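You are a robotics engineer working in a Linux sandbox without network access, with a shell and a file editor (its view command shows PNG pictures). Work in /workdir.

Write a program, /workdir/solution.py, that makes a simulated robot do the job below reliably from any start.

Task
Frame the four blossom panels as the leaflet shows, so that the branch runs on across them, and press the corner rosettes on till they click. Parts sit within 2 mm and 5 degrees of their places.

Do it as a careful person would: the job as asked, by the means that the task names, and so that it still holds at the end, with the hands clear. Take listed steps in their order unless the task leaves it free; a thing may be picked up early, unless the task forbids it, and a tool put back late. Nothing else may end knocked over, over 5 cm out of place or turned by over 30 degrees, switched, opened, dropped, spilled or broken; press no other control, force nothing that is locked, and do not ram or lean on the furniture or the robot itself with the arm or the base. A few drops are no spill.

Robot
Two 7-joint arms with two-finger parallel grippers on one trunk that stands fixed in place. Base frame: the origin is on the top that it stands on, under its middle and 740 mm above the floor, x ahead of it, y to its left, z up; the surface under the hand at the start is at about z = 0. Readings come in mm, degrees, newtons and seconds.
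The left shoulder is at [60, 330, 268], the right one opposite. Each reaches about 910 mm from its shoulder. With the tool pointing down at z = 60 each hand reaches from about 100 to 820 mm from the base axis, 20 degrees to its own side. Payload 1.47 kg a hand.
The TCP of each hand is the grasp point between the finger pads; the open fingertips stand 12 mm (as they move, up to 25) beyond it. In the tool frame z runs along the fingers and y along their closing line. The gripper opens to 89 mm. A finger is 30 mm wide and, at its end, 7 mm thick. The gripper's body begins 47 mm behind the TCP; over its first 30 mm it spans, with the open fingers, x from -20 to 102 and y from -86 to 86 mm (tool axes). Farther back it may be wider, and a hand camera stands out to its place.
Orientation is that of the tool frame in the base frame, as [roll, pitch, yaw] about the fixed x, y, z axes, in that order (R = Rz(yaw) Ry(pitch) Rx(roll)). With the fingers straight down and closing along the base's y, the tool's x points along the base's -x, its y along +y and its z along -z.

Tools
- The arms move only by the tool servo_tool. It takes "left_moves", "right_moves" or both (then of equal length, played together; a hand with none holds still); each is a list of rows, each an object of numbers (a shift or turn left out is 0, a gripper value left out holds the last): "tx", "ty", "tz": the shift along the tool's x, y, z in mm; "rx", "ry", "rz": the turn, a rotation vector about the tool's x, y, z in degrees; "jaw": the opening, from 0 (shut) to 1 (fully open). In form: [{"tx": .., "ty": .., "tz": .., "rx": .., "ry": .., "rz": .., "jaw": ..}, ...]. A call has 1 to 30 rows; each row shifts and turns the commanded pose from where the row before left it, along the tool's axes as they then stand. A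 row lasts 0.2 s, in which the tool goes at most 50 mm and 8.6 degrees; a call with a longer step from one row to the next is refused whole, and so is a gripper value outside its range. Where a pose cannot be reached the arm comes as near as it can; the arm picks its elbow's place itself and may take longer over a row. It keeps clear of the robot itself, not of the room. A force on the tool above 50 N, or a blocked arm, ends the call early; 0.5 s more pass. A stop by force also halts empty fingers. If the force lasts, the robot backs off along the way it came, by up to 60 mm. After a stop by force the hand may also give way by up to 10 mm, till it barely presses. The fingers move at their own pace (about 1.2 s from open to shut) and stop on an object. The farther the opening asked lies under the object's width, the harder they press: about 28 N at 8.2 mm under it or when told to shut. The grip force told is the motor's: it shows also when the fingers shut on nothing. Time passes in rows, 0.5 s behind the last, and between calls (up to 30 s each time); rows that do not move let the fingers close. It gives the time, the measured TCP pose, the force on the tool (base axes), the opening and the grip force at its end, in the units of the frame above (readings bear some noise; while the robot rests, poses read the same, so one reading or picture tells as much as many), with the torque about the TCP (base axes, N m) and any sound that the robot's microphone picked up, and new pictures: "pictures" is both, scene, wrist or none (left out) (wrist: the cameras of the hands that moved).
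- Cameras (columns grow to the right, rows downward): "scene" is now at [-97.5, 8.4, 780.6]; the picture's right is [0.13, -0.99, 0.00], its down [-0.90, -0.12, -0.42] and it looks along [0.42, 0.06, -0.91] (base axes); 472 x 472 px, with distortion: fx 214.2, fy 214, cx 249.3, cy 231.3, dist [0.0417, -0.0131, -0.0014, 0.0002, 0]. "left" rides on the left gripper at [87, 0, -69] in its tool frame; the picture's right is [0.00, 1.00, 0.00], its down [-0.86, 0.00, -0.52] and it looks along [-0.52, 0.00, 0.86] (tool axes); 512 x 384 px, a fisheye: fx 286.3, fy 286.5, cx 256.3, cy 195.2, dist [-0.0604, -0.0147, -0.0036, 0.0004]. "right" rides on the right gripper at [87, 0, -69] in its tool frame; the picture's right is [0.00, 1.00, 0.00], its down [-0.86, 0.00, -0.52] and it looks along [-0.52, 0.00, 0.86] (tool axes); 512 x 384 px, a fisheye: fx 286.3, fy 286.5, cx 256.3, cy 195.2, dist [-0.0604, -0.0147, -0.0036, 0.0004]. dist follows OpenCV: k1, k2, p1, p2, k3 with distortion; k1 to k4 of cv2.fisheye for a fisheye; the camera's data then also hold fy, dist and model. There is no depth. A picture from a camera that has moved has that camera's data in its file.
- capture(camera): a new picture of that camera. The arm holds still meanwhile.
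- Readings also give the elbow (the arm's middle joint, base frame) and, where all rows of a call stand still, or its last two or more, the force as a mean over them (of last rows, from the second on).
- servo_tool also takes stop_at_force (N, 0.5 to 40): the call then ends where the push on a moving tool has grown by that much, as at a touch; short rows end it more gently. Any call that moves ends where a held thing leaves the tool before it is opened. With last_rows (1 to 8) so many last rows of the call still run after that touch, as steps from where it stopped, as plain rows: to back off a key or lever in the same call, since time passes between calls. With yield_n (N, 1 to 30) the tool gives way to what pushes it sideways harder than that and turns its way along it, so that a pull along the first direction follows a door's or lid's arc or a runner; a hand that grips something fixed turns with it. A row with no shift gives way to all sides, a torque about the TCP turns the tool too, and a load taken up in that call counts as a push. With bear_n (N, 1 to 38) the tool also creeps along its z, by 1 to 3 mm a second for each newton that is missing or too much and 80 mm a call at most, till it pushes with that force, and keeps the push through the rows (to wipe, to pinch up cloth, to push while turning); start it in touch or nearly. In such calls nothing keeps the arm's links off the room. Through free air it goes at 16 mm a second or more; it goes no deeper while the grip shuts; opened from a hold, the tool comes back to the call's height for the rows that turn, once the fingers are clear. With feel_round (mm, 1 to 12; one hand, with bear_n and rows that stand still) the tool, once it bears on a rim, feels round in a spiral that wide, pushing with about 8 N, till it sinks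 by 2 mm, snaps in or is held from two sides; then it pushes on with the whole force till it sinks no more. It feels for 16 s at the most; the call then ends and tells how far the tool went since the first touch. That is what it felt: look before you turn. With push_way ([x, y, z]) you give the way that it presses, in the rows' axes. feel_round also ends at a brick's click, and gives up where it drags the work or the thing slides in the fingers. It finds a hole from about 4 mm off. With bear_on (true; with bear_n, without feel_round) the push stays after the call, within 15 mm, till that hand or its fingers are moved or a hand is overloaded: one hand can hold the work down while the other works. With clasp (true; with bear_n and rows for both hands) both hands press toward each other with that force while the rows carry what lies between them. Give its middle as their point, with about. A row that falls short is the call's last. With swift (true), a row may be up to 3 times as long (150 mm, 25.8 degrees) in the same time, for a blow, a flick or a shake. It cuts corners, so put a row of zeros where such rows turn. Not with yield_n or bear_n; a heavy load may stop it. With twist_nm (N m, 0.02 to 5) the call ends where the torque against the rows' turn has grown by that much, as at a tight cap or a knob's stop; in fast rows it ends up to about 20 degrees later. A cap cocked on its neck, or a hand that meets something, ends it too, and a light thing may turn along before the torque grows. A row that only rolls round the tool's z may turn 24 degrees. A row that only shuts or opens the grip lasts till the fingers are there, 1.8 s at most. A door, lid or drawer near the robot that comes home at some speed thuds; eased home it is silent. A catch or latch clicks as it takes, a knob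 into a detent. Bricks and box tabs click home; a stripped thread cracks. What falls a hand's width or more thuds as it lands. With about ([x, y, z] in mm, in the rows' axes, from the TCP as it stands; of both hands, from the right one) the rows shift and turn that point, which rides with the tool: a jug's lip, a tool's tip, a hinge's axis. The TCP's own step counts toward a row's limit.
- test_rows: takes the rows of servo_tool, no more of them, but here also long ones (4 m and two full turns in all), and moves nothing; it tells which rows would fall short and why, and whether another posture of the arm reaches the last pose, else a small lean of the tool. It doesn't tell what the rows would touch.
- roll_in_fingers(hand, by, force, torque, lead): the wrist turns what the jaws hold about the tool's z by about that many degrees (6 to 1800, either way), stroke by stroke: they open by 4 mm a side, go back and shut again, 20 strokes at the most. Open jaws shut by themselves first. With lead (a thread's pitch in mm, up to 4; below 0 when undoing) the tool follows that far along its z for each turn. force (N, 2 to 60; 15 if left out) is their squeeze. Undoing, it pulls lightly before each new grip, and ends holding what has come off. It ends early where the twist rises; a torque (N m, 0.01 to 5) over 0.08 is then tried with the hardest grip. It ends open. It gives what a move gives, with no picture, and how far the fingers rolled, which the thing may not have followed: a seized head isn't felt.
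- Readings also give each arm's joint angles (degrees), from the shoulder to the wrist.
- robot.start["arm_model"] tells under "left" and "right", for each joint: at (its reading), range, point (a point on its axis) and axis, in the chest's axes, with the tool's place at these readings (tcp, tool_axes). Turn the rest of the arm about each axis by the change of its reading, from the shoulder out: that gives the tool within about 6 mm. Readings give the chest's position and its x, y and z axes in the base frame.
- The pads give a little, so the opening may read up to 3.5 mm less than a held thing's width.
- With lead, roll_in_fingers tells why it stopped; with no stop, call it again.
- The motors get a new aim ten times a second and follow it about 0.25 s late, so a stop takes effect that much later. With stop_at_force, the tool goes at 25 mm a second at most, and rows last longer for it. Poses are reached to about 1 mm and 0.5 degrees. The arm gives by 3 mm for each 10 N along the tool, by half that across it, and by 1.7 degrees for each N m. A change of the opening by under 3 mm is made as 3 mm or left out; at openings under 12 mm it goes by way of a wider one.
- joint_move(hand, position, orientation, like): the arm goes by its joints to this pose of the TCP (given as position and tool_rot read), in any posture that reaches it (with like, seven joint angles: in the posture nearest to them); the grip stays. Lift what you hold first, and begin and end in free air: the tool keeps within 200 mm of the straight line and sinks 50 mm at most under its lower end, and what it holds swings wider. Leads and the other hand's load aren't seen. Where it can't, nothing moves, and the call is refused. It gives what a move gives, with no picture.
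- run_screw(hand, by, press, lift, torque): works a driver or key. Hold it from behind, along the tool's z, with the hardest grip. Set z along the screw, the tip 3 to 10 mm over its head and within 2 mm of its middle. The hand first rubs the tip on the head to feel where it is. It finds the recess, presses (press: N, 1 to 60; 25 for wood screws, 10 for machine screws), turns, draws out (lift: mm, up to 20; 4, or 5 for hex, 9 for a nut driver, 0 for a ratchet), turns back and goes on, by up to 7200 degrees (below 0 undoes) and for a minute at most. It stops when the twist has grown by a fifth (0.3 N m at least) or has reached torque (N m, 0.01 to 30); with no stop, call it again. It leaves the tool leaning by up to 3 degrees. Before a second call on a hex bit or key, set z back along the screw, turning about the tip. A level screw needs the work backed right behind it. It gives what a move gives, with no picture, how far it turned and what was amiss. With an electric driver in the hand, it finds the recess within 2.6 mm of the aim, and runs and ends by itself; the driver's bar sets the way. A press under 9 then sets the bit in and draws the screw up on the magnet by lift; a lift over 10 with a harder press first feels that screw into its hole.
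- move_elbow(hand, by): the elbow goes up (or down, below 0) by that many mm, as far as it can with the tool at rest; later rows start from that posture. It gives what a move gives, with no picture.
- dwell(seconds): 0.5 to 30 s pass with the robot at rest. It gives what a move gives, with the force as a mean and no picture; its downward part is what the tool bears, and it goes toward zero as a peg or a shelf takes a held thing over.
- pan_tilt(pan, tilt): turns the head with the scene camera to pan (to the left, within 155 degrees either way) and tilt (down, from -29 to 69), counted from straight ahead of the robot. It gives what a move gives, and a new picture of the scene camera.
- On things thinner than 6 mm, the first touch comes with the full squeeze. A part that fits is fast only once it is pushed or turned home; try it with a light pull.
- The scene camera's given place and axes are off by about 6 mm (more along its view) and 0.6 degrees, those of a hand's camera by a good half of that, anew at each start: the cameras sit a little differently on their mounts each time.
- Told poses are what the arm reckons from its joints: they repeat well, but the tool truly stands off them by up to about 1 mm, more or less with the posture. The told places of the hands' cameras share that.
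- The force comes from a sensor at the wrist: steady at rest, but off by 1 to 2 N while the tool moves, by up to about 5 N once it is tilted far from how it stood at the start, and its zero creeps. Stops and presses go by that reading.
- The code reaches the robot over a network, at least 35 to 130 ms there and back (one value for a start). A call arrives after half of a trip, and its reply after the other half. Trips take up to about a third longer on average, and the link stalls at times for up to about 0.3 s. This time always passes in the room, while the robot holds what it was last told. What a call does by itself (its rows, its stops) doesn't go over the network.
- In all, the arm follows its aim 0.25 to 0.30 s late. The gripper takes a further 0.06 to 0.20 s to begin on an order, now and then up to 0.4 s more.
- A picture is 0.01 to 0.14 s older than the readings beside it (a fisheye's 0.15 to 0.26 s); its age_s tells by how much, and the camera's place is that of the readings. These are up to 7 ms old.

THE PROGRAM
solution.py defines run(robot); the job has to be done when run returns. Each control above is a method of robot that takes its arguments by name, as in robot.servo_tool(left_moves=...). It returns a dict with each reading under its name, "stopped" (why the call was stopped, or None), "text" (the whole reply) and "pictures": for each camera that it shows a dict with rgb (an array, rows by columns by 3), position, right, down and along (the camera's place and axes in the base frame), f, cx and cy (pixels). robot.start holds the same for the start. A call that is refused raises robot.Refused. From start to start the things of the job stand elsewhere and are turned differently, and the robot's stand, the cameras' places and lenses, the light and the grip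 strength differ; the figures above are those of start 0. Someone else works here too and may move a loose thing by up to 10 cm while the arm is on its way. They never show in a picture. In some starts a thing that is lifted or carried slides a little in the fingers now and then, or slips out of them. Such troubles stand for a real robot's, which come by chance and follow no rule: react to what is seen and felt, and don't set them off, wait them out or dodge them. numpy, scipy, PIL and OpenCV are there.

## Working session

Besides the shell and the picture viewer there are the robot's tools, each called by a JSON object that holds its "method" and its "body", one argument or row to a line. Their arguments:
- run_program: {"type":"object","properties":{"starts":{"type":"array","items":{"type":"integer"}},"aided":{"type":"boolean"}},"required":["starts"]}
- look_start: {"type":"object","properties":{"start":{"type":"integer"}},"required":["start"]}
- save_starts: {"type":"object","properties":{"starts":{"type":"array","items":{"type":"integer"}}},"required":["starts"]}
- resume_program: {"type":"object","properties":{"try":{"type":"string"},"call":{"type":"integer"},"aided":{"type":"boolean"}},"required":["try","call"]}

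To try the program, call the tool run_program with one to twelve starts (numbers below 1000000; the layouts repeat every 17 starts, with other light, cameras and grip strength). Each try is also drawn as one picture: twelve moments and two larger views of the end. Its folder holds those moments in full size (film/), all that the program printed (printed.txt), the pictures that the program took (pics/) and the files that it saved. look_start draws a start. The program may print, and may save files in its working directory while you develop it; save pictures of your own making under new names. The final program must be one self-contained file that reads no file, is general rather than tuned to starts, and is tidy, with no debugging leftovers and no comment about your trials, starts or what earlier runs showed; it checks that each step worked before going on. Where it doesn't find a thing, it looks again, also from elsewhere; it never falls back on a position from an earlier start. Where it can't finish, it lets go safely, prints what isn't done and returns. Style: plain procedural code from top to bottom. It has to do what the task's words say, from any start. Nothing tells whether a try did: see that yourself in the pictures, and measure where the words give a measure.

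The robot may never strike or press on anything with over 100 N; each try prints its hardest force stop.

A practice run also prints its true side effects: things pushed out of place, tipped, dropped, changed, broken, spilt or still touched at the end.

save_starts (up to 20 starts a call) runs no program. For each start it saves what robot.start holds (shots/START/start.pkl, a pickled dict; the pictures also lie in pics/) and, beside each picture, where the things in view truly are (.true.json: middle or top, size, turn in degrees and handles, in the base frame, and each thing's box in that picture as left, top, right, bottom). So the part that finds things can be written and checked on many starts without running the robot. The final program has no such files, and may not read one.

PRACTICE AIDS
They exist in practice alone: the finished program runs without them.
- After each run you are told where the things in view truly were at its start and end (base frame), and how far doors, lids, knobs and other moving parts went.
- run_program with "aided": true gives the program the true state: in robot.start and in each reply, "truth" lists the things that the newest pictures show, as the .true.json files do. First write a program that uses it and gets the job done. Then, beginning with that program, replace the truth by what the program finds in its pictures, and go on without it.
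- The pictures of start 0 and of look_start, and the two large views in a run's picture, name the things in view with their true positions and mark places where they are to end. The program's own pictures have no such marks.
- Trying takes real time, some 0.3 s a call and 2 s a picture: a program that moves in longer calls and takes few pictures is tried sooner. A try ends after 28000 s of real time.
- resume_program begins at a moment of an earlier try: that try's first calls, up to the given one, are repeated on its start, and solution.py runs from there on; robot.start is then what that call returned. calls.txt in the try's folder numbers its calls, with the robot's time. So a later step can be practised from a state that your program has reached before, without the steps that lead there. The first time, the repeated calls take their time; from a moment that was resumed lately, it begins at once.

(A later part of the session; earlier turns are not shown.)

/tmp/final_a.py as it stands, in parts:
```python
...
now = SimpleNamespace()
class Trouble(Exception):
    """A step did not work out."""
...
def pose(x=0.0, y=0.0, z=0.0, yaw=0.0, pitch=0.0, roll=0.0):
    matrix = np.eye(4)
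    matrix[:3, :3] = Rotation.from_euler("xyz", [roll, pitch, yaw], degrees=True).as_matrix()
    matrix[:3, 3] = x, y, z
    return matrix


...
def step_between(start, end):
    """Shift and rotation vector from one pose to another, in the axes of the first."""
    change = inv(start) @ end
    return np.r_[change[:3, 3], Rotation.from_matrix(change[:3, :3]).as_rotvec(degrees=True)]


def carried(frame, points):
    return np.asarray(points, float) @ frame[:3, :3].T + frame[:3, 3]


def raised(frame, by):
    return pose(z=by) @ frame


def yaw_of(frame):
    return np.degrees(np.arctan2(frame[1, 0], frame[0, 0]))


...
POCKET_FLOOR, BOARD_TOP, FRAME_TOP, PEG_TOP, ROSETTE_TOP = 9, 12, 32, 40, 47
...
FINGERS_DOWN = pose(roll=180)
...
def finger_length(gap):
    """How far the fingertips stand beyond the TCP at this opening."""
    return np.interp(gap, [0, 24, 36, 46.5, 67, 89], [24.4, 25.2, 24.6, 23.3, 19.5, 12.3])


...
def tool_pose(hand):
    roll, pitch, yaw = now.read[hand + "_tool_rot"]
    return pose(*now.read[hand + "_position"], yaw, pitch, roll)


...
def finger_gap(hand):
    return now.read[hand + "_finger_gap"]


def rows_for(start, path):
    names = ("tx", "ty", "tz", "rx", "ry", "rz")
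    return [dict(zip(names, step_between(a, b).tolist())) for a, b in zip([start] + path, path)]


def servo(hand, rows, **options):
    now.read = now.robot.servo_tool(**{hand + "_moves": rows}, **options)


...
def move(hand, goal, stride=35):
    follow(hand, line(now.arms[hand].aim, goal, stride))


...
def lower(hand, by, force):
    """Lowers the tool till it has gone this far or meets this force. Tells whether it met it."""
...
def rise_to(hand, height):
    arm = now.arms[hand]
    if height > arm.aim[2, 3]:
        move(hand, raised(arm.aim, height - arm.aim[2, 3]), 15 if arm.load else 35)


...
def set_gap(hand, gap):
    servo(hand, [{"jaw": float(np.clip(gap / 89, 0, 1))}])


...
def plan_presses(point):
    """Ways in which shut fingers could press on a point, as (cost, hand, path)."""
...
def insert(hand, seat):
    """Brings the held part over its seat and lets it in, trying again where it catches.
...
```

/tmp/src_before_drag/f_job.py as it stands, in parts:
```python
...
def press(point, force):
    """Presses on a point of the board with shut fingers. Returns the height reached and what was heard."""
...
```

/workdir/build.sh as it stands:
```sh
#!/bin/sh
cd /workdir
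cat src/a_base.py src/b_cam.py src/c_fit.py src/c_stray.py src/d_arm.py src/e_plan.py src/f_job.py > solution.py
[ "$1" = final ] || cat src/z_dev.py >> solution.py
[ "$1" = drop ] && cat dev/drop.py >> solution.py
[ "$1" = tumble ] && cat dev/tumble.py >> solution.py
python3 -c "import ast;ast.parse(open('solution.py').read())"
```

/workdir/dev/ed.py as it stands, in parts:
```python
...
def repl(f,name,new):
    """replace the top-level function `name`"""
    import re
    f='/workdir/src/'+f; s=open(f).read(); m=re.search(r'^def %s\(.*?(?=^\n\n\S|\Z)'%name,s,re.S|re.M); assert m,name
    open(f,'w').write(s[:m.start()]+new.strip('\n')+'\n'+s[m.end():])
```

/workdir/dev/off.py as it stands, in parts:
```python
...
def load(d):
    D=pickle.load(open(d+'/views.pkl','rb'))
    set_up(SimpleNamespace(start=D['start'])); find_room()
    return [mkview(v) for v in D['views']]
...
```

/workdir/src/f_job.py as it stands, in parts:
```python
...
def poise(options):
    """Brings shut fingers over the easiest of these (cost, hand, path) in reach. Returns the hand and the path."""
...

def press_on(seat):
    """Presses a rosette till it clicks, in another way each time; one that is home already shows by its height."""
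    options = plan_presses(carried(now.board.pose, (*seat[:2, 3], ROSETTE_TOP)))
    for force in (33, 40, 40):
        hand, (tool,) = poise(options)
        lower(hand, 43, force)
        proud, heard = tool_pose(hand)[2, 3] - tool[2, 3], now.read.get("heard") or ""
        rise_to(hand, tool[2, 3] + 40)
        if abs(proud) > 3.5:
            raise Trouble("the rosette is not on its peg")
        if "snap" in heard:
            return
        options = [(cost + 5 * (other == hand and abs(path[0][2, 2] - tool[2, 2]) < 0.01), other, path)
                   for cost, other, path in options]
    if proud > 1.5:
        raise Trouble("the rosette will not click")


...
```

View /tmp/board.png

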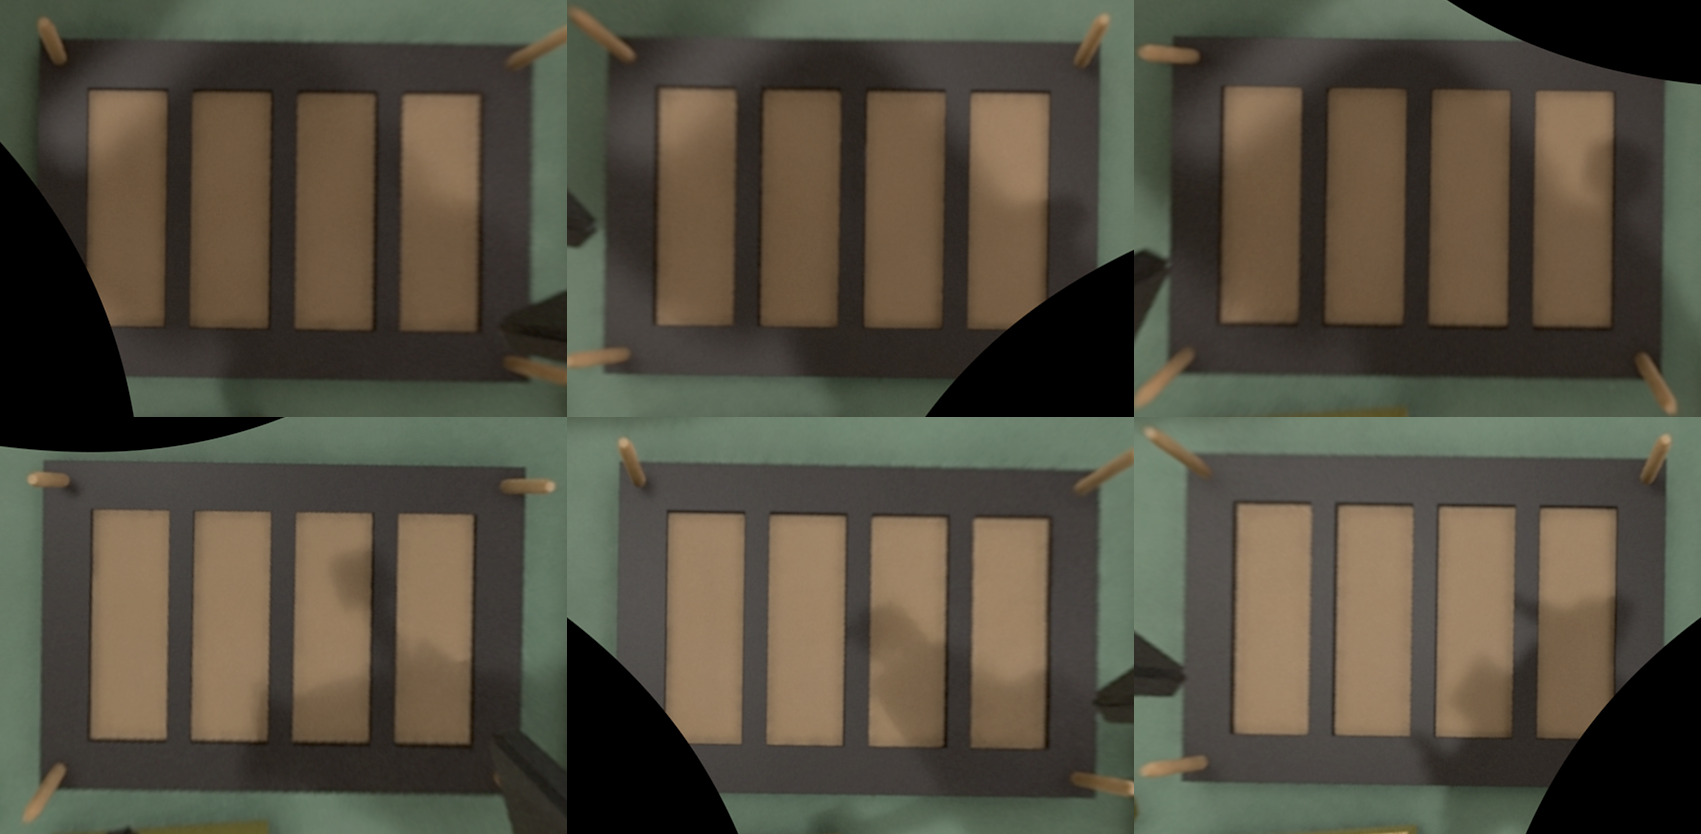

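```bash
cd /workdir; cat > dev/endchk.py <<'E'
import numpy as np,sys
def check(name,txt):
    v=np.array([[float(x) for x in r.split()] for r in txt.split(';')]); b,parts=v[0],v[1:]
    best=None
    for dy in np.linspace(-.5,.5,11):
        yaw=parts[0,3] if abs((parts[0,3]-b[3]+90)%180-90)>3 else b[3]+180*round((parts[0,3]-b[3])/180)
        a=np.radians(yaw+dy); R=np.array([[np.cos(a),np.sin(a)],[-np.sin(a),np.cos(a)]]); L=(parts[:,:2]-b[:2])@R.T
        nom=[(-93,0),(-31,0),(31,.5),(93,-2.5)]+[(0,88*np.sign(l[1])) if abs(l[0])<50 else (134*np.sign(l[0]),0) for l in L[4:8]]+[(134*np.sign(l[0]),88*np.sign(l[1])) for l in L[8:]]
        e=np.linalg.norm(L-nom,axis=1)
        if best is None or (e**2).sum()<(best**2).sum(): best=e
    turn=max(abs((parts[:4,3]-yaw+180)%360-180).max(),abs((parts[4:8,3]-yaw+45)%90-45).max())
    print(name,'worst mm %.1f'%best.max(),'worst turn',turn,'heights ok',(parts[:,2]==[18]*4+[22]*4+[40]*4).all())
for l in sys.stdin:
    if l.strip(): check(*l.split(':'))
E
python3 dev/endchk.py <<'E'
232:332 -35 20 -93;336 58 18 -93;333 -4 18 -93;331 -66 18 -93;325 -128 18 -93;244 -31 22 87;325 -168 22 -3;420 -39 22 87;338 99 22 177;426 95 40 0;250 103 40 0;238 -165 40 0;413 -173 40 0
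233:266 99 20 32;345 149 18 -148;293 116 18 -148;241 83 18 -148;186 53 18 -148;313 24 22 32;380 170 22 -58;220 174 22 32;153 28 22 122;199 -46 40 0;427 95 40 0;106 103 40 0;334 245 40 0
234:366 65 20 79;384 157 18 -101;372 95 18 -101;360 35 18 -101;346 -25 18 -101;453 49 22 79;341 -67 22 -11;279 83 22 -101;391 197 22 169;305 214 40 0;478 180 40 0;254 -49 40 0;427 -83 40 0
235:356 242 20 116;315 326 18 -64;343 270 18 -64;371 214 18 -64;394 158 18 -64;436 280 22 -64;297 363 22 -154;277 203 22 116;415 121 22 26;335 83 40 0;376 401 40 0;218 324 40 0;494 160 40 0
236:341 -5 20 95;333 88 18 -85;339 27 18 -85;344 -36 18 -85;346 -97 18 -85;253 -12 22 -85;329 129 22 5;429 3 22 -85;353 -138 22 -175;440 -131 40 0;417 136 40 0;265 -146 40 0;242 121 40 0
237:276 19 20 -12;186 39 18 -12;246 26 18 -12;307 13 18 -12;367 -3 18 -12;258 -67 22 168;407 -10 22 -102;296 105 22 -12;145 47 22 78;164 133 40 0;389 -95 40 0;426 77 40 0;127 -39 40 0
238:265 77 20 -93;270 170 18 -93;266 107 18 -93;264 46 18 -93;257 -16 18 -93;353 72 22 -93;258 -57 22 177;177 81 22 -93;272 211 22 -3;346 -61 40 0;360 206 40 0;170 -53 40 0;184 215 40 0
239:330 148 20 -90;330 240 18 -90;330 178 18 -90;331 117 18 -90;328 55 18 -90;418 148 22 90;330 282 22 0;241 147 22 -90;330 14 22 0;242 14 40 0;241 282 40 0;417 282 40 0;418 14 40 0
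240:341 109 20 26;425 150 18 -154;370 123 18 -154;314 95 18 -154;257 71 18 -154;381 30 22 26;462 168 22 -64;303 188 22 26;221 51 22 116;260 -29 40 0;182 129 40 0;423 247 40 0;500 89 40 0
241:330 -14 20 -13;240 8 18 -13;300 -7 18 -13;360 -20 18 -13;421 -37 18 -13;311 -100 22 -13;461 -43 22 -103;351 73 22 -13;199 17 22 -103;180 -69 40 0;481 42 40 0;220 102 40 0;441 -129 40 0
242:284 -50 20 -1;378 -51 18 179;315 -51 18 179;253 -50 18 179;191 -46 18 179;286 38 22 -1;419 -52 22 -91;283 -139 22 -1;150 -48 22 -91;420 36 40 0;149 -136 40 0;417 -140 40 0;152 40 40 0
243:365 200 20 -174;457 209 18 -174;395 203 18 -174;334 197 18 -174;271 194 18 -174;356 288 22 6;498 213 22 -84;373 112 22 5;231 187 22 -85;506 125 40 0;240 100 40 0;489 300 40 0;223 275 40 0
E
for s in 232 233 234 235 236 237 238 239 240 241 242 243; do echo $s $(grep -c . runs/060_start$s/calls.txt); done; grep -v -E "servo_tool$|test_rows$|joint_move$" runs/060_start239/calls.txt | head
```

```text
232 worst mm 1.1 worst turn 0.0 heights ok True
233 worst mm 1.3 worst turn 0.0 heights ok True
234 worst mm 1.4 worst turn 0.0 heights ok True
235 worst mm 1.1 worst turn 0.0 heights ok True
236 worst mm 1.3 worst turn 0.0 heights ok True
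237 worst mm 1.4 worst turn 0.0 heights ok True
238 worst mm 1.1 worst turn 0.0 heights ok True
239 worst mm 1.3 worst turn 0.0 heights ok True
240 worst mm 1.3 worst turn 0.0 heights ok True
241 worst mm 1.7 worst turn 0.0 heights ok True
242 worst mm 1.1 worst turn 0.0 heights ok True
243 worst mm 1.3 worst turn 1.0 heights ok True
232 571
233 585
234 613
235 706
236 594
237 596
238 638
239 804
240 609
241 750
242 571
243 620
```

```bash
cd /workdir; export PYTHONPATH=dev:$PYTHONPATH OMP_NUM_THREADS=1; python3 - <<'E'
import json,glob
for f in sorted(glob.glob('runs/060_start235/pics/*.json')):
    n=int(f.split('/')[-1][:3])
    if n>430:
        d=json.load(open(f)); print(f.split('/')[-1][:-5],d['position'],[round(x,2) for x in d['along']])
E
sed -n 440,706p runs/060_start235/calls.txt | awk '{printf "%s:%s:%s ", $1,$2,substr($4,1,1)}'
```

```text
434_left [505.4, 165.8, 122.8] [-0.46, -0.22, -0.86]
437_left [505.4, 164.4, 188.3] [-0.46, -0.22, -0.86]
444_left [730.9, 596.8, 160.7] [0.15, -0.49, -0.86]
452_left [731.7, 597.2, 159.4] [0.15, -0.49, -0.86]
462_left [565.9, 347.0, 209.1] [0.08, 0.51, -0.85]
465_left [664.4, 449.3, 209.3] [-0.51, -0.1, -0.86]
468_left [534.5, 506.7, 209.2] [0.27, -0.44, -0.86]
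478_right [461.3, 110.6, 210.5] [-0.3, 0.42, -0.85]
482_right [458.2, 253.1, 209.9] [-0.29, -0.42, -0.86]
486_right [324.4, 204.1, 210.0] [0.5, -0.13, -0.86]
492_right [154.9, 61.1, 431.2] [0.05, -0.02, -1.0]
495_right [362.6, -64.6, 431.8] [0.03, -0.04, -1.0]
502_left [154.8, -59.2, 432.1] [0.05, 0.02, -1.0]
505_left [362.0, 66.1, 432.1] [0.03, 0.04, -1.0]
509_left [459.0, 287.0, 432.3] [0.0, 0.06, -1.0]
512_left [413.0, 524.9, 432.1] [-0.03, 0.04, -1.0]
517_left [236.9, 691.8, 431.9] [-0.05, 0.02, -1.0]
527_left [672.6, 597.7, 159.7] [-0.09, -0.51, -0.85]
534_left [671.5, 596.9, 158.8] [-0.09, -0.51, -0.86]
538_left [413.3, 419.9, 161.9] [-0.47, -0.23, -0.85]
540_left [413.5, 419.9, 139.5] [-0.47, -0.23, -0.85]
545_left [412.0, 421.0, 121.0] [-0.47, -0.23, -0.85]
548_left [412.3, 422.0, 186.4] [-0.47, -0.23, -0.85]
560_right [325.1, -209.0, 151.9] [-0.14, -0.49, -0.86]
567_right [317.0, -207.1, 150.9] [-0.1, -0.51, -0.86]
571_right [390.7, 146.6, 153.0] [-0.33, -0.38, -0.86]
573_right [390.7, 146.0, 139.8] [-0.34, -0.38, -0.86]
577_right [391.3, 146.5, 130.8] [-0.34, -0.38, -0.86]
580_right [391.2, 146.8, 195.5] [-0.34, -0.38, -0.86]
601_left [182.2, -73.6, 150.7] [-0.28, 0.44, -0.85]
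608_left [93.7, -76.0, 150.5] [0.26, 0.45, -0.86]
616_left [97.8, -77.6, 150.3] [0.23, 0.47, -0.85]
619_left [556.6, 107.0, 152.6] [-0.38, 0.34, -0.86]
621_left [556.6, 105.8, 139.6] [-0.38, 0.34, -0.86]
624_left [557.4, 105.6, 130.3] [-0.38, 0.34, -0.86]
627_left [556.2, 106.0, 193.0] [-0.38, 0.34, -0.86]
643_left [63.4, -208.4, 152.4] [-0.12, 0.5, -0.86]
650_left [31.5, -208.3, 152.0] [0.07, 0.51, -0.86]
658_left [30.4, -209.4, 150.9] [0.08, 0.52, -0.85]
662_left [460.7, 407.3, 154.5] [-0.51, -0.03, -0.86]
664_left [461.1, 407.2, 141.3] [-0.51, -0.03, -0.86]
671_left [461.2, 407.2, 131.7] [-0.5, -0.03, -0.86]
674_left [460.9, 407.0, 195.5] [-0.5, -0.03, -0.86]
692_left [87.2, -159.4, 134.1] [-0.08, 0.68, -0.73]
700_left [53.4, -156.6, 134.3] [0.14, 0.67, -0.73]
707_left [58.5, -157.5, 136.0] [0.11, 0.68, -0.73]
728_right [205.9, 98.7, 134.6] [-0.18, -0.66, -0.73]
736_right [204.5, 98.7, 136.9] [-0.18, -0.66, -0.73]
740_right [291.1, 258.2, 141.1] [-0.5, 0.45, -0.74]
742_right [291.1, 258.3, 127.2] [-0.5, 0.45, -0.74]
748_right [290.9, 258.5, 116.0] [-0.51, 0.45, -0.74]
751_right [290.6, 258.2, 178.8] [-0.51, 0.45, -0.74]
440:691.2:s 441:716.6:s 442:716.8:t 443:718.4:s 444:721.2:s 445:722.1:s 446:722.2:t 447:724.3:s 448:725.1:s 449:725.2:t 450:728.7:s 451:729.6:s 452:729.7:t 453:736.2:s 454:737.6:j 455:738.5:s 456:738.6:t 457:740.7:s 458:741.5:s 459:741.7:t 460:744.0:s 461:745.5:j 462:746.4:s 463:746.6:t 464:749.4:s 465:751.0:s 466:751.2:t 467:753.2:s 468:754.8:j 469:755.6:s 470:761.5:t 471:761.6:t 472:763.3:s 473:763.4:t 474:767.3:s 475:768.9:s 476:770.0:s 477:771.5:j 478:772.6:s 479:773.4:s 480:773.6:t 481:773.8:t 482:774.6:s 483:780.7:s 484:781.9:s 485:783.6:s 486:784.4:s 487:784.6:t 488:785.5:s 489:787.9:s 490:788.8:s 491:790.4:s 492:791.3:s 493:792.6:s 494:794.5:s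 495:797.9:s 496:798.8:s 497:800.9:s 498:801.9:s 499:802.8:s 500:804.5:t 501:806.3:s 502:808.6:s 503:810.0:j 504:810.3:t 505:810.4:t 506:812.3:s 507:812.4:t 508:814.5:s 509:816.5:s 510:817.4:s 511:818.2:s 512:818.6:t 513:818.7:t 514:819.6:s 515:825.7:s 516:826.9:s 517:828.5:s 518:829.4:s 519:829.6:t 520:830.4:s 521:833.7:s 522:834.5:s 523:836.1:s 524:836.9:s 525:838.1:s 526:840.6:s 527:841.4:s 528:843.0:s 529:844.1:s 530:845.0:s 531:846.9:s 532:847.0:t 533:847.8:s 534:848.7:s 535:848.8:t 536:849.7:s 537:854.5:s 538:855.6:s 539:855.8:t 540:857.7:s 541:860.3:s 542:860.5:t 543:860.6:t 544:861.6:s 545:861.8:t 546:866.8:s 547:868.9:s 548:870.0:s 549:872.2:j 550:873.3:s 551:874.1:s 552:874.6:t 553:874.8:t 554:875.6:s 555:875.7:t 556:878.0:s 557:878.9:s 558:879.8:s 559:880.2:t 560:880.3:t 561:881.1:s 562:887.2:s 563:888.7:s 564:890.4:s 565:891.2:s 566:891.4:t 567:894.4:s 568:895.3:s 569:896.9:s 570:897.8:s 571:899.1:s 572:901.2:s 573:902.0:s 574:904.1:s 575:905.2:s 576:906.0:s 577:908.2:s 578:909.7:j 579:909.8:t 580:910.7:s 581:911.5:s 582:911.6:t 583:912.5:s 584:917.3:s 585:918.3:s 586:918.6:t 587:918.7:t 588:920.1:s 589:920.3:t 590:923.9:s 591:924.8:s 592:925.6:s 593:926.1:t 594:926.2:t 595:927.1:s 596:927.2:t 597:928.5:s 598:929.4:s 599:930.2:s 600:930.6:t 601:930.7:t 602:931.6:s 603:937.6:s 604:939.0:s 605:940.7:s 606:941.6:s 607:941.8:t 608:942.6:s 609:947.6:s 610:948.4:s 611:950.0:s 612:950.8:s 613:952.1:s 614:953.0:s 615:953.9:s 616:954.7:s 617:955.6:s 618:957.6:s 619:958.5:s 620:960.0:s 621:961.1:s 622:961.9:s 623:964.0:s 624:964.1:t 625:965.0:s 626:965.8:s 627:966.0:t 628:966.8:s 629:971.2:s 630:972.2:s 631:974.4:t 632:974.5:t 633:976.0:s 634:976.1:t 635:980.4:s 636:981.3:s 637:982.4:s 638:983.8:j 639:984.9:s 640:985.7:s 641:988.0:t 642:988.2:t 643:989.0:s 644:989.1:t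 645:990.4:s 646:991.2:s 647:992.1:s 648:992.5:t 649:992.6:t 650:993.4:s 651:999.5:s 652:1001.0:s 653:1002.6:s 654:1003.5:s 655:1003.6:t 656:1004.5:s 657:1006.1:s 658:1007.4:s 659:1011.9:s 660:1013.5:s 661:1014.8:s 662:1015.1:t 663:1017.0:s 664:1022.0:s 665:1024.2:j 666:1024.3:t 667:1024.5:t 668:1025.9:s 669:1026.2:t 670:1028.7:s 671:1030.7:s 672:1031.8:s 673:1033.0:j 674:1034.1:s 675:1034.9:s 676:1035.3:t 677:1035.4:t 678:1036.3:s 679:1042.3:s 680:1043.8:s 681:1045.4:s 682:1046.2:s 683:1046.4:t 684:1047.3:s 685:1051.5:s 686:1052.3:s 687:1053.8:s 688:1054.7:s 689:1055.9:s 690:1056.8:s 691:1057.6:s 692:1058.5:s 693:1060.5:s 694:1061.4:s 695:1063.5:s 696:1064.5:s 697:1065.4:s 698:1067.4:s 699:1067.5:t 700:1069.1:s 701:1069.2:t 702:1070.9:s 703:1077.6:s 704:1078.6:s 705:1078.8:t 706:1083.8:s 
```

```bash
cd /workdir; python3 - <<'E'
from PIL import Image
ims=[Image.open('runs/060_start235/pics/%s.png'%n).convert('RGB').crop((176,170,336,330)).resize((480,480),Image.BICUBIC) for n in ['728_right','736_right','740_right','742_right','748_right','751_right']]
W=Image.new('RGB',(1440,960))
for i,m in enumerate(ims): W.paste(m,(480*(i%3),480*(i//3)))
W.save('/tmp/r.png')
E
```

```text
(no output)
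```

View /tmp/r.png

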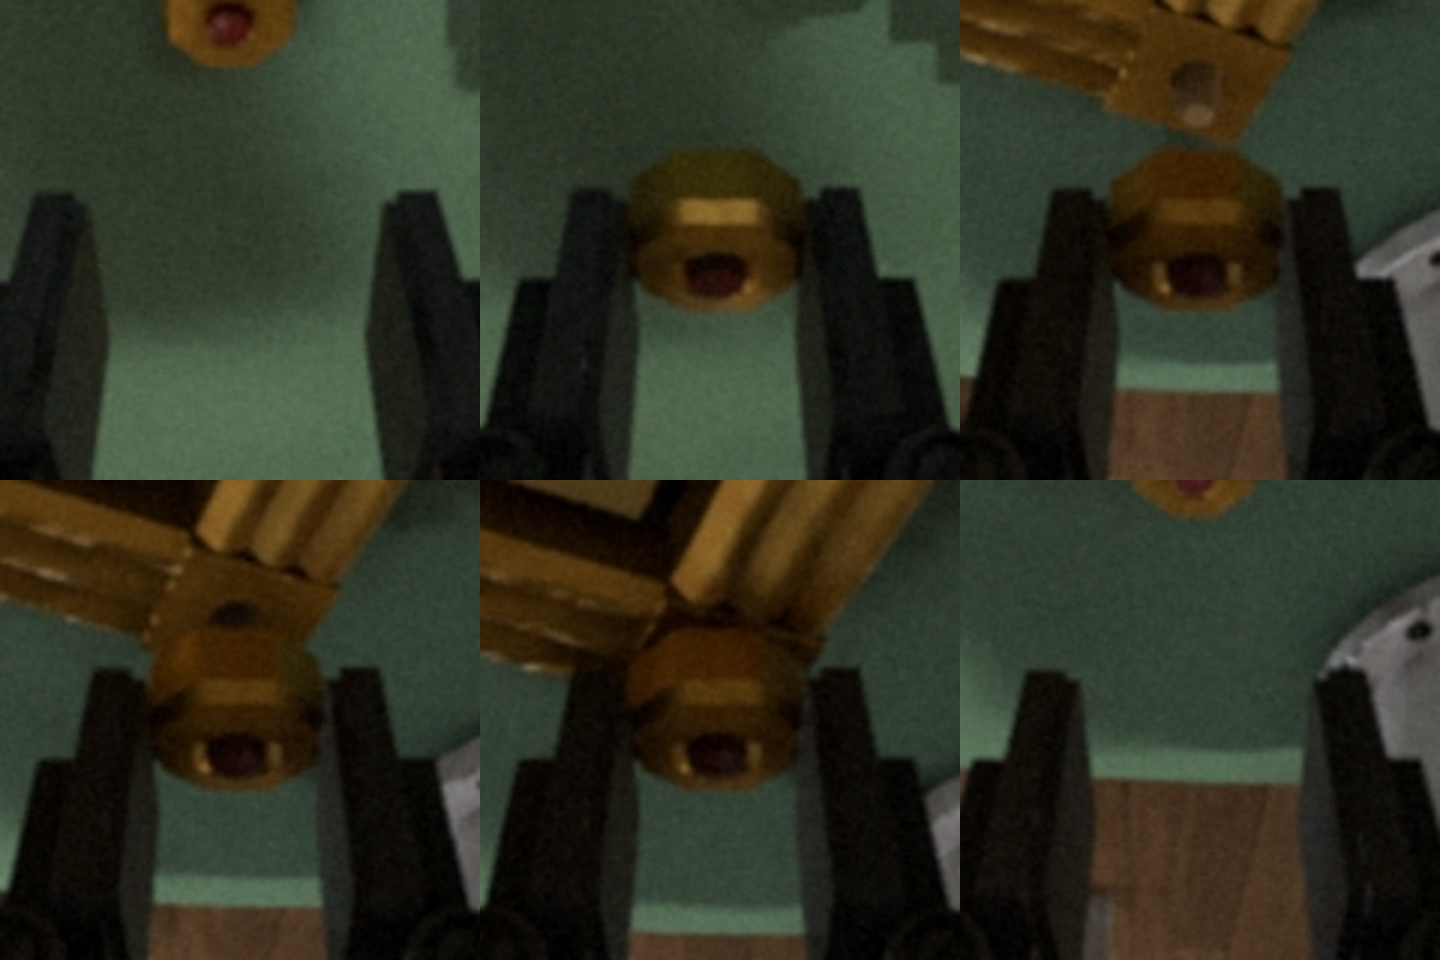

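```bash
cd /workdir; cat > solution.py <<'E'
def run(robot):
    print(robot.start["text"][:900])
    r = robot.capture(camera="scene")
    print([(t["centre"], t["yaw"], t["tilt"]) for t in r.get("truth", []) if "rosette" in t["name"]])
E
```

```text
(no output)
```

{"method": "resume_program", "body": {
  "try": "060_start235",
  "call": 700,
  "aided": true
}}

```text
start 235: the program ran to its end; ended at 1069 s after 1 calls; force stops 0; side effects: none; picture: runs/061_start235/film.png
truly, at the start (base frame, mm): frame back board middle [357.0, 242.0, 20.0], turned 116.0 degrees; white blossom panel middle [211.0, -124.0, 9.0], turned -158.0 degrees; pink blossom panel middle [245.0, 39.0, 9.0], turned -139.0 degrees; red blossom panel middle [377.0, -127.0, 9.0], turned 31.0 degrees; blue blossom panel middle [76.0, 140.0, 9.0], turned -23.0 degrees; long gilt moulding middle [578.0, 284.0, 10.0], turned -50.0 degrees; short gilt moulding middle [761.0, 499.0, 10.0], turned -73.0 degrees; long gilt moulding middle [558.0, 400.0, 10.0], turned 142.0 degrees; short gilt moulding middle [700.0, 376.0, 10.0], turned -57.0 degrees; corner rosette middle [302.0, -291.0, 8.0], turned 56.0 degrees; corner rosette middle [45.0, -125.0, 8.0], turned 105.0 degrees; corner rosette middle [76.0, -53.0, 8.0], turned -77.0 degrees; corner rosette middle [137.0, -2.0, 8.0], turned 173.0 degrees; leaflet middle [650.0, -13.0, 133.0], turned -135.0 degrees
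truly, at the end (base frame, mm): frame back board middle [356.0, 242.0, 20.0], turned 116.0 degrees; white blossom panel middle [315.0, 326.0, 18.0], turned -64.0 degrees; pink blossom panel middle [343.0, 270.0, 18.0], turned -64.0 degrees; red blossom panel middle [371.0, 214.0, 18.0], turned -64.0 degrees; blue blossom panel middle [394.0, 158.0, 18.0], turned -64.0 degrees; long gilt moulding middle [436.0, 280.0, 22.0], turned -64.0 degrees; short gilt moulding middle [297.0, 363.0, 22.0], turned -154.0 degrees; long gilt moulding middle [277.0, 203.0, 22.0], turned 116.0 degrees; short gilt moulding middle [415.0, 121.0, 22.0], turned 26.0 degrees; corner rosette middle [336.0, 83.0, 40.0], turned 25.0 degrees; corner rosette middle [376.0, 401.0, 40.0], turned -153.0 degrees; corner rosette middle [218.0, 324.0, 41.0], turned -155.0 degrees; corner rosette middle [494.0, 160.0, 40.0], turned -109.0 degrees
clock: 1069.1
left_position: [152.4, 583.4, 330.3]
left_tool_rot: [-180.0, -0.1, 70.0]
left_ft_force: [-0.2, -0.7, -0.3]
left_wrist_torque: [0.1, -0.04, 0.02]
left_finger_gap: 36.0
left_grasp_force: 0.1
left_joint angles: [-67.7, -41.3, -1.5, 135.1, -1.0, 86.0, 1.2]
left_elbow: [0.0, 187.9, 522.9]
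right_position: [224.9, 319.4, 97.4]
right_tool_rot: [179.9, 10.2, -41.5]
right_ft_force: [1.0, -0.1, 0.3]
right_wrist_torque: [0.02, 0.13, 0.01]
right_finger_gap: 0.0
right_grasp_force: 20.9
right_joint angles: [65.1, 44.6, 11.5, 76.4, 1.5, 55.4, 113.7]
right_elbow: [153.0, -106.1, 441.0]
right joints allow a turn about the tool's z of: [60.0, -310.0]
chest position: [-0.1, 0.1, 268.1]
chest axes: [[1.0, 0.0, 0.0], [0.0, 1.0, 0.0], [0.0, 0.0, 1.0]]
head pan, tilt: [7.1, 61.3]
[([336.0, 83.0, 40.0], 25.0, 0), ([376.0, 401.0, 40.0], -153.0, 0), ([218.0, 324.0, 41.0], -155.0, 0), ([494.0, 160.0, 40.0], -109.0, 0)]
```

```bash
cd /workdir; cat > dev/press.py <<'E'


def run(robot):
    now.robot, now.read = robot, robot.start
    hand = "right"
    now.arms = {hand: SimpleNamespace(aim=tool_pose(hand), load=None, parked=False)}
    def truth():
        r = robot.capture(camera="scene")
        return [(t["centre"], t["yaw"], t["tilt"]) for t in r.get("truth", []) if "rosette" in t["name"] and t["centre"][0] < 240]
    tip = carried(tool_pose(hand) @ pose(z=25), (0, 0, 24.4))
    print("tip", tip.round(1))
    GAP, DY, TOP, SHIFT = PARAMS
    if GAP: set_gap(hand, GAP)
    tool = pose(*tip[:2], TOP, yaw=yaw_of(tool_pose(hand)), pitch=10) @ FINGERS_DOWN @ pose(SHIFT, DY, -finger_length(GAP))
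    move(hand, raised(tool, 12))
    print("gap", finger_gap(hand), step_between(raised(tool, 12), tool_pose(hand)).round(1))
    lower(hand, 43, 33)
    print("proud", tool_pose(hand)[2, 3] - tool[2, 3], now.read.get("heard"), now.read[hand + "_ft_force"], finger_gap(hand), step_between(tool, tool_pose(hand)).round(1))
    rise_to(hand, tool[2, 3] + 40)
    print(truth())
E
cat /tmp/final_a.py dev/press.py > solution.py; echo "PARAMS = (14, 0, 43, -15)" >> solution.py; python3 - <<'E'
import sys; sys.path.insert(0,'/workdir')
from solution import *
t=pose(0,0,43,yaw=0,pitch=10)@FINGERS_DOWN@pose(-15,0,-finger_length(14))
print([carried(t,(x,0,finger_length(14))).round(1) for x in (-15,15)])
E
```

```text
[array([-29.5,   0. ,  48.2]), array([ 0.,  0., 43.])]
```

{"method": "resume_program", "body": {
  "try": "060_start235",
  "call": 700,
  "aided": true
}}

```text
start 235: the program ran to its end; ended at 1080 s after 5 calls; force stops 0; side effects: none; picture: runs/062_start235/film.png
truly, at the start (base frame, mm): frame back board middle [357.0, 242.0, 20.0], turned 116.0 degrees; white blossom panel middle [211.0, -124.0, 9.0], turned -158.0 degrees; pink blossom panel middle [245.0, 39.0, 9.0], turned -139.0 degrees; red blossom panel middle [377.0, -127.0, 9.0], turned 31.0 degrees; blue blossom panel middle [76.0, 140.0, 9.0], turned -23.0 degrees; long gilt moulding middle [578.0, 284.0, 10.0], turned -50.0 degrees; short gilt moulding middle [761.0, 499.0, 10.0], turned -73.0 degrees; long gilt moulding middle [558.0, 400.0, 10.0], turned 142.0 degrees; short gilt moulding middle [700.0, 376.0, 10.0], turned -57.0 degrees; corner rosette middle [302.0, -291.0, 8.0], turned 56.0 degrees; corner rosette middle [45.0, -125.0, 8.0], turned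 105.0 degrees; corner rosette middle [76.0, -53.0, 8.0], turned -77.0 degrees; corner rosette middle [137.0, -2.0, 8.0], turned 173.0 degrees; leaflet middle [650.0, -13.0, 133.0], turned -135.0 degrees
truly, at the end (base frame, mm): frame back board middle [356.0, 242.0, 20.0], turned 116.0 degrees; white blossom panel middle [315.0, 326.0, 18.0], turned -64.0 degrees; pink blossom panel middle [343.0, 270.0, 18.0], turned -64.0 degrees; red blossom panel middle [371.0, 214.0, 18.0], turned -64.0 degrees; blue blossom panel middle [394.0, 158.0, 18.0], turned -64.0 degrees; long gilt moulding middle [436.0, 280.0, 22.0], turned -64.0 degrees; short gilt moulding middle [297.0, 363.0, 22.0], turned -154.0 degrees; long gilt moulding middle [277.0, 203.0, 22.0], turned 116.0 degrees; short gilt moulding middle [415.0, 121.0, 22.0], turned 26.0 degrees; corner rosette middle [335.0, 83.0, 40.0], turned 25.0 degrees; corner rosette middle [376.0, 401.0, 40.0], turned -153.0 degrees; corner rosette middle [218.0, 324.0, 40.0], turned -157.0 degrees; corner rosette middle [494.0, 160.0, 40.0], turned -110.0 degrees
tip [218.3 325.1  48.8]
gap 14.0 [-0.1  1.3  0.6 -0.1  0.  -0.5]
proud 1.8063912100924853 snap [-0.1, -0.4, 2.4] 14.4 [-2.2 -2.8 -1.5  0.4  0.2 -0.2]
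[([218.0, 324.0, 40.0], -157.0, 0)]
```

```bash
cd /workdir; cat /tmp/final_a.py dev/press.py > solution.py; echo "PARAMS = (0, 0, 47, 0)" >> solution.py
```

```text
(no output)
```

{"method": "resume_program", "body": {
  "try": "060_start235",
  "call": 700,
  "aided": true
}}

```text
start 235: the program ran to its end; ended at 1078 s after 4 calls; force stops 0; side effects: none; picture: runs/063_start235/film.png
truly, at the start (base frame, mm): frame back board middle [357.0, 242.0, 20.0], turned 116.0 degrees; white blossom panel middle [211.0, -124.0, 9.0], turned -158.0 degrees; pink blossom panel middle [245.0, 39.0, 9.0], turned -139.0 degrees; red blossom panel middle [377.0, -127.0, 9.0], turned 31.0 degrees; blue blossom panel middle [76.0, 140.0, 9.0], turned -23.0 degrees; long gilt moulding middle [578.0, 284.0, 10.0], turned -50.0 degrees; short gilt moulding middle [761.0, 499.0, 10.0], turned -73.0 degrees; long gilt moulding middle [558.0, 400.0, 10.0], turned 142.0 degrees; short gilt moulding middle [700.0, 376.0, 10.0], turned -57.0 degrees; corner rosette middle [302.0, -291.0, 8.0], turned 56.0 degrees; corner rosette middle [45.0, -125.0, 8.0], turned 105.0 degrees; corner rosette middle [76.0, -53.0, 8.0], turned -77.0 degrees; corner rosette middle [137.0, -2.0, 8.0], turned 173.0 degrees; leaflet middle [650.0, -13.0, 133.0], turned -135.0 degrees
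truly, at the end (base frame, mm): frame back board middle [356.0, 242.0, 20.0], turned 116.0 degrees; white blossom panel middle [315.0, 326.0, 18.0], turned -64.0 degrees; pink blossom panel middle [343.0, 270.0, 18.0], turned -64.0 degrees; red blossom panel middle [371.0, 214.0, 18.0], turned -64.0 degrees; blue blossom panel middle [394.0, 158.0, 18.0], turned -64.0 degrees; long gilt moulding middle [436.0, 280.0, 22.0], turned -64.0 degrees; short gilt moulding middle [297.0, 363.0, 22.0], turned -154.0 degrees; long gilt moulding middle [277.0, 203.0, 22.0], turned 116.0 degrees; short gilt moulding middle [415.0, 121.0, 22.0], turned 26.0 degrees; corner rosette middle [335.0, 83.0, 40.0], turned 25.0 degrees; corner rosette middle [376.0, 401.0, 40.0], turned -153.0 degrees; corner rosette middle [218.0, 324.0, 40.0], turned -147.0 degrees; corner rosette middle [494.0, 160.0, 40.0], turned -110.0 degrees
tip [218.3 325.1  48.8]
gap 0.0 [ 0.8  0.6  0.7  0.1  0.2 -0.1]
proud -2.329309173497876 snap [1.4, -1.4, 3.0] 0.0 [ 1.2 -7.8  2.2  1.6 -0.2 -0.1]
[([218.0, 324.0, 40.0], -147.0, 0)]
```

```bash
cd /workdir; python3 - <<'E'
s=open('dev/press.py').read()
a=s.index('    lower(hand, 43, 33)'); b=s.index('    rise_to(hand')
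s=s[:a]+'''    move(hand, raised(tool, 3))
    for i in range(14):
        move(hand, raised(now.arms[hand].aim, -1)) if False else servo(hand, rows_for(raised(tool, 3 - i), [raised(tool, 2 - i)]))
        F = now.read[hand + "_ft_force"]
        print(2 - i, now.read.get("heard"), F, step_between(tool, tool_pose(hand)).round(1), truth())
        if F[2] > 33: break
    now.arms[hand].aim = raised(tool, 2 - i)
'''+s[b:]
open('dev/press2.py','w').write(s)
E
cat /tmp/final_a.py dev/press2.py > solution.py; echo "PARAMS = (0, 0, 47, 0)" >> solution.py
```

```text
(no output)
```

{"method": "resume_program", "body": {
  "try": "060_start235",
  "call": 700,
  "aided": true
}}

```text
start 235: the program ran to its end; ended at 1087 s after 32 calls; force stops 0; side effects: none; picture: runs/064_start235/film.png
truly, at the start (base frame, mm): frame back board middle [357.0, 242.0, 20.0], turned 116.0 degrees; white blossom panel middle [211.0, -124.0, 9.0], turned -158.0 degrees; pink blossom panel middle [245.0, 39.0, 9.0], turned -139.0 degrees; red blossom panel middle [377.0, -127.0, 9.0], turned 31.0 degrees; blue blossom panel middle [76.0, 140.0, 9.0], turned -23.0 degrees; long gilt moulding middle [578.0, 284.0, 10.0], turned -50.0 degrees; short gilt moulding middle [761.0, 499.0, 10.0], turned -73.0 degrees; long gilt moulding middle [558.0, 400.0, 10.0], turned 142.0 degrees; short gilt moulding middle [700.0, 376.0, 10.0], turned -57.0 degrees; corner rosette middle [302.0, -291.0, 8.0], turned 56.0 degrees; corner rosette middle [45.0, -125.0, 8.0], turned 105.0 degrees; corner rosette middle [76.0, -53.0, 8.0], turned -77.0 degrees; corner rosette middle [137.0, -2.0, 8.0], turned 173.0 degrees; leaflet middle [650.0, -13.0, 133.0], turned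 -135.0 degrees
truly, at the end (base frame, mm): frame back board middle [356.0, 242.0, 20.0], turned 116.0 degrees; white blossom panel middle [315.0, 326.0, 18.0], turned -64.0 degrees; pink blossom panel middle [343.0, 270.0, 18.0], turned -64.0 degrees; red blossom panel middle [371.0, 214.0, 18.0], turned -64.0 degrees; blue blossom panel middle [394.0, 158.0, 18.0], turned -64.0 degrees; long gilt moulding middle [436.0, 280.0, 22.0], turned -64.0 degrees; short gilt moulding middle [297.0, 363.0, 22.0], turned -154.0 degrees; long gilt moulding middle [277.0, 203.0, 22.0], turned 116.0 degrees; short gilt moulding middle [415.0, 121.0, 22.0], turned 26.0 degrees; corner rosette middle [335.0, 83.0, 40.0], turned 25.0 degrees; corner rosette middle [376.0, 401.0, 40.0], turned -153.0 degrees; corner rosette middle [218.0, 324.0, 40.0], turned -154.0 degrees; corner rosette middle [494.0, 160.0, 40.0], turned -110.0 degrees
tip [218.3 325.1  48.8]
gap 0.0 [ 0.8  0.6  0.7  0.1  0.2 -0.1]
2 None [0.7, 0.0, 1.0] [ 0.1  1.1 -1.5  0.1  0.2 -0.1] [([218.0, 324.0, 41.0], -155.0, 0)]
1 None [0.2, -0.4, 2.5] [ 0.2  1.  -1.4  0.1  0.2 -0.1] [([218.0, 324.0, 41.0], -155.0, 0)]
0 None [0.1, -1.3, 4.2] [ 0.1  0.9 -1.2  0.1  0.2 -0.1] [([218.0, 324.0, 41.0], -155.0, 0)]
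-1 None [-0.2, -2.1, 5.8] [ 0.1  0.9 -1.1  0.1  0.2 -0.1] [([218.0, 324.0, 41.0], -155.0, 0)]
-2 None [-0.1, -3.2, 7.3] [ 0.1  0.7 -1.1  0.1  0.2 -0.1] [([218.0, 324.0, 41.0], -155.0, 1)]
-3 None [-0.5, -4.0, 9.0] [ 0.1  0.4 -0.9  0.1  0.2 -0.1] [([218.0, 324.0, 41.0], -155.0, 1)]
-4 None [-0.6, -3.5, 9.5] [ 0.1  0.4 -0.9  0.2  0.1 -0.1] [([218.0, 324.0, 41.0], -155.0, 1)]
-5 None [-0.6, -4.5, 11.2] [ 0.2  0.4 -0.8  0.3  0.1 -0.2] [([218.0, 324.0, 41.0], -155.0, 1)]
-6 None [-1.0, -4.3, 11.9] [ 0.1  0.1 -0.6  0.3 -0.  -0.2] [([218.0, 325.0, 41.0], -154.0, 3)]
-7 None [-1.2, -4.6, 12.1] [ 0.1 -0.6 -0.1  0.3 -0.  -0.2] [([218.0, 325.0, 40.0], -154.0, 4)]
-8 None [-1.0, -6.2, 14.0] [-0.1 -0.7 -0.1  0.3 -0.  -0.2] [([218.0, 325.0, 40.0], -154.0, 5)]
-9 None [-1.6, -5.3, 14.8] [ 0.1 -0.7  0.   0.4 -0.1 -0.2] [([218.0, 325.0, 40.0], -154.0, 4)]
-10 snap [-1.7, -7.3, 17.0] [ 0.3 -0.6  0.3  0.4 -0.  -0.2] [([218.0, 324.0, 40.0], -154.0, 2)]
-11 None [-0.8, -6.8, 17.5] [ 0.3 -1.   0.4  0.5 -0.  -0.2] [([218.0, 324.0, 40.0], -154.0, 2)]
[([218.0, 324.0, 40.0], -154.0, 0)]
```

```bash
cd /workdir; export PYTHONPATH=dev:$PYTHONPATH OMP_NUM_THREADS=1
python3 - <<'E'
from ed import *
repl('f_job.py','press_on','''def press_till_click(hand, forces):
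    """Presses down with each of these forces in turn, but no more once it clicks. Tells whether it did."""
    for force in forces:
        lower(hand, 43, force)
        if "snap" in (now.read.get("heard") or ""):
            return True
    return False


def press_on(seat):
    """Presses a rosette till it clicks, in another way each time; one that is home already shows by its height."""
    options = plan_presses(carried(now.board.pose, (*seat[:2, 3], ROSETTE_TOP)))
    for forces in ((18, 25, 33), (25, 40), (40,)):
        hand, (tool,) = poise(options)
        clicked = press_till_click(hand, forces)
        proud = tool_pose(hand)[2, 3] - tool[2, 3]
        rise_to(hand, tool[2, 3] + 40)
        if abs(proud) > 3.5:
            raise Trouble("the rosette is not on its peg")
        if clicked:
            return
        options = [(cost + 5 * (other == hand and abs(path[0][2, 2] - tool[2, 2]) < 0.01), other, path)
                   for cost, other, path in options]
    if proud > 1.5:
        raise Trouble("the rosette will not click")
''')
s=open('dev/press.py').read()
s=s.replace('    lower(hand, 43, 33)\n','''    for force in (18, 25, 33):
        lower(hand, 43, force)
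        print(force, now.read.get("heard"), now.read[hand + "_ft_force"], step_between(tool, tool_pose(hand)).round(1), truth.__name__)
        if now.read.get("heard"): break
''')
open('dev/press3.py','w').write(s)
E
./build.sh final; cp solution.py /tmp/final_b.py; cat dev/press3.py >> solution.py; echo "PARAMS = (0, 0, 47, 0)" >> solution.py; grep -h -E "lower 43" runs/04[89]*/log.txt runs/05[2-4]*/log.txt | awk '{print $9, $NF}' | sort | uniq -c | sort -k2 -n | head -60
```

```text
      1 F 1.2]
      1 F 2.0]
      1 F 2.1]
      1 F 2.5]
     55 F snap
```

{"method": "resume_program", "body": {
  "try": "060_start235",
  "call": 700,
  "aided": true
}}

```text
start 235: the program ran to its end; ended at 1076 s after 4 calls; force stops 0; side effects: none; picture: runs/065_start235/film.png
truly, at the start (base frame, mm): frame back board middle [357.0, 242.0, 20.0], turned 116.0 degrees; white blossom panel middle [211.0, -124.0, 9.0], turned -158.0 degrees; pink blossom panel middle [245.0, 39.0, 9.0], turned -139.0 degrees; red blossom panel middle [377.0, -127.0, 9.0], turned 31.0 degrees; blue blossom panel middle [76.0, 140.0, 9.0], turned -23.0 degrees; long gilt moulding middle [578.0, 284.0, 10.0], turned -50.0 degrees; short gilt moulding middle [761.0, 499.0, 10.0], turned -73.0 degrees; long gilt moulding middle [558.0, 400.0, 10.0], turned 142.0 degrees; short gilt moulding middle [700.0, 376.0, 10.0], turned -57.0 degrees; corner rosette middle [302.0, -291.0, 8.0], turned 56.0 degrees; corner rosette middle [45.0, -125.0, 8.0], turned 105.0 degrees; corner rosette middle [76.0, -53.0, 8.0], turned -77.0 degrees; corner rosette middle [137.0, -2.0, 8.0], turned 173.0 degrees; leaflet middle [650.0, -13.0, 133.0], turned -135.0 degrees
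truly, at the end (base frame, mm): frame back board middle [356.0, 242.0, 20.0], turned 116.0 degrees; white blossom panel middle [315.0, 326.0, 18.0], turned -64.0 degrees; pink blossom panel middle [343.0, 270.0, 18.0], turned -64.0 degrees; red blossom panel middle [371.0, 214.0, 18.0], turned -64.0 degrees; blue blossom panel middle [394.0, 158.0, 18.0], turned -64.0 degrees; long gilt moulding middle [436.0, 280.0, 22.0], turned -64.0 degrees; short gilt moulding middle [297.0, 363.0, 22.0], turned -154.0 degrees; long gilt moulding middle [277.0, 203.0, 22.0], turned 116.0 degrees; short gilt moulding middle [415.0, 121.0, 22.0], turned 26.0 degrees; corner rosette middle [336.0, 83.0, 40.0], turned 25.0 degrees; corner rosette middle [376.0, 401.0, 40.0], turned -153.0 degrees; corner rosette middle [218.0, 324.0, 40.0], turned -154.0 degrees; corner rosette middle [494.0, 160.0, 40.0], turned -109.0 degrees
tip [218.3 325.1  48.8]
gap 0.0 [ 0.9  0.7  1.  -0.   0.2 -0.1]
18 snap [0.9, 0.0, 1.6] [ 1.   0.1 -0.2  0.3 -0.  -0.2] truth
proud -0.02930917349787876 snap [0.9, 0.0, 1.6] 0.0 [ 1.   0.1 -0.2  0.3 -0.  -0.2]
[([218.0, 324.0, 40.0], -154.0, 0)]
```

```bash
cd /workdir; ./build.sh final; cmp solution.py /tmp/final_b.py && echo same; awk 'length>120' solution.py | wc -l; tail -5 solution.py
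```

```text
same
0
        free_hands()
        for hand in HANDS:
            park(hand)
    for kind in unfinished():
        print(f"Not done: {COUNT[kind] - len(seated(kind))} of {COUNT[kind]} {kind} parts are not in place.")
```

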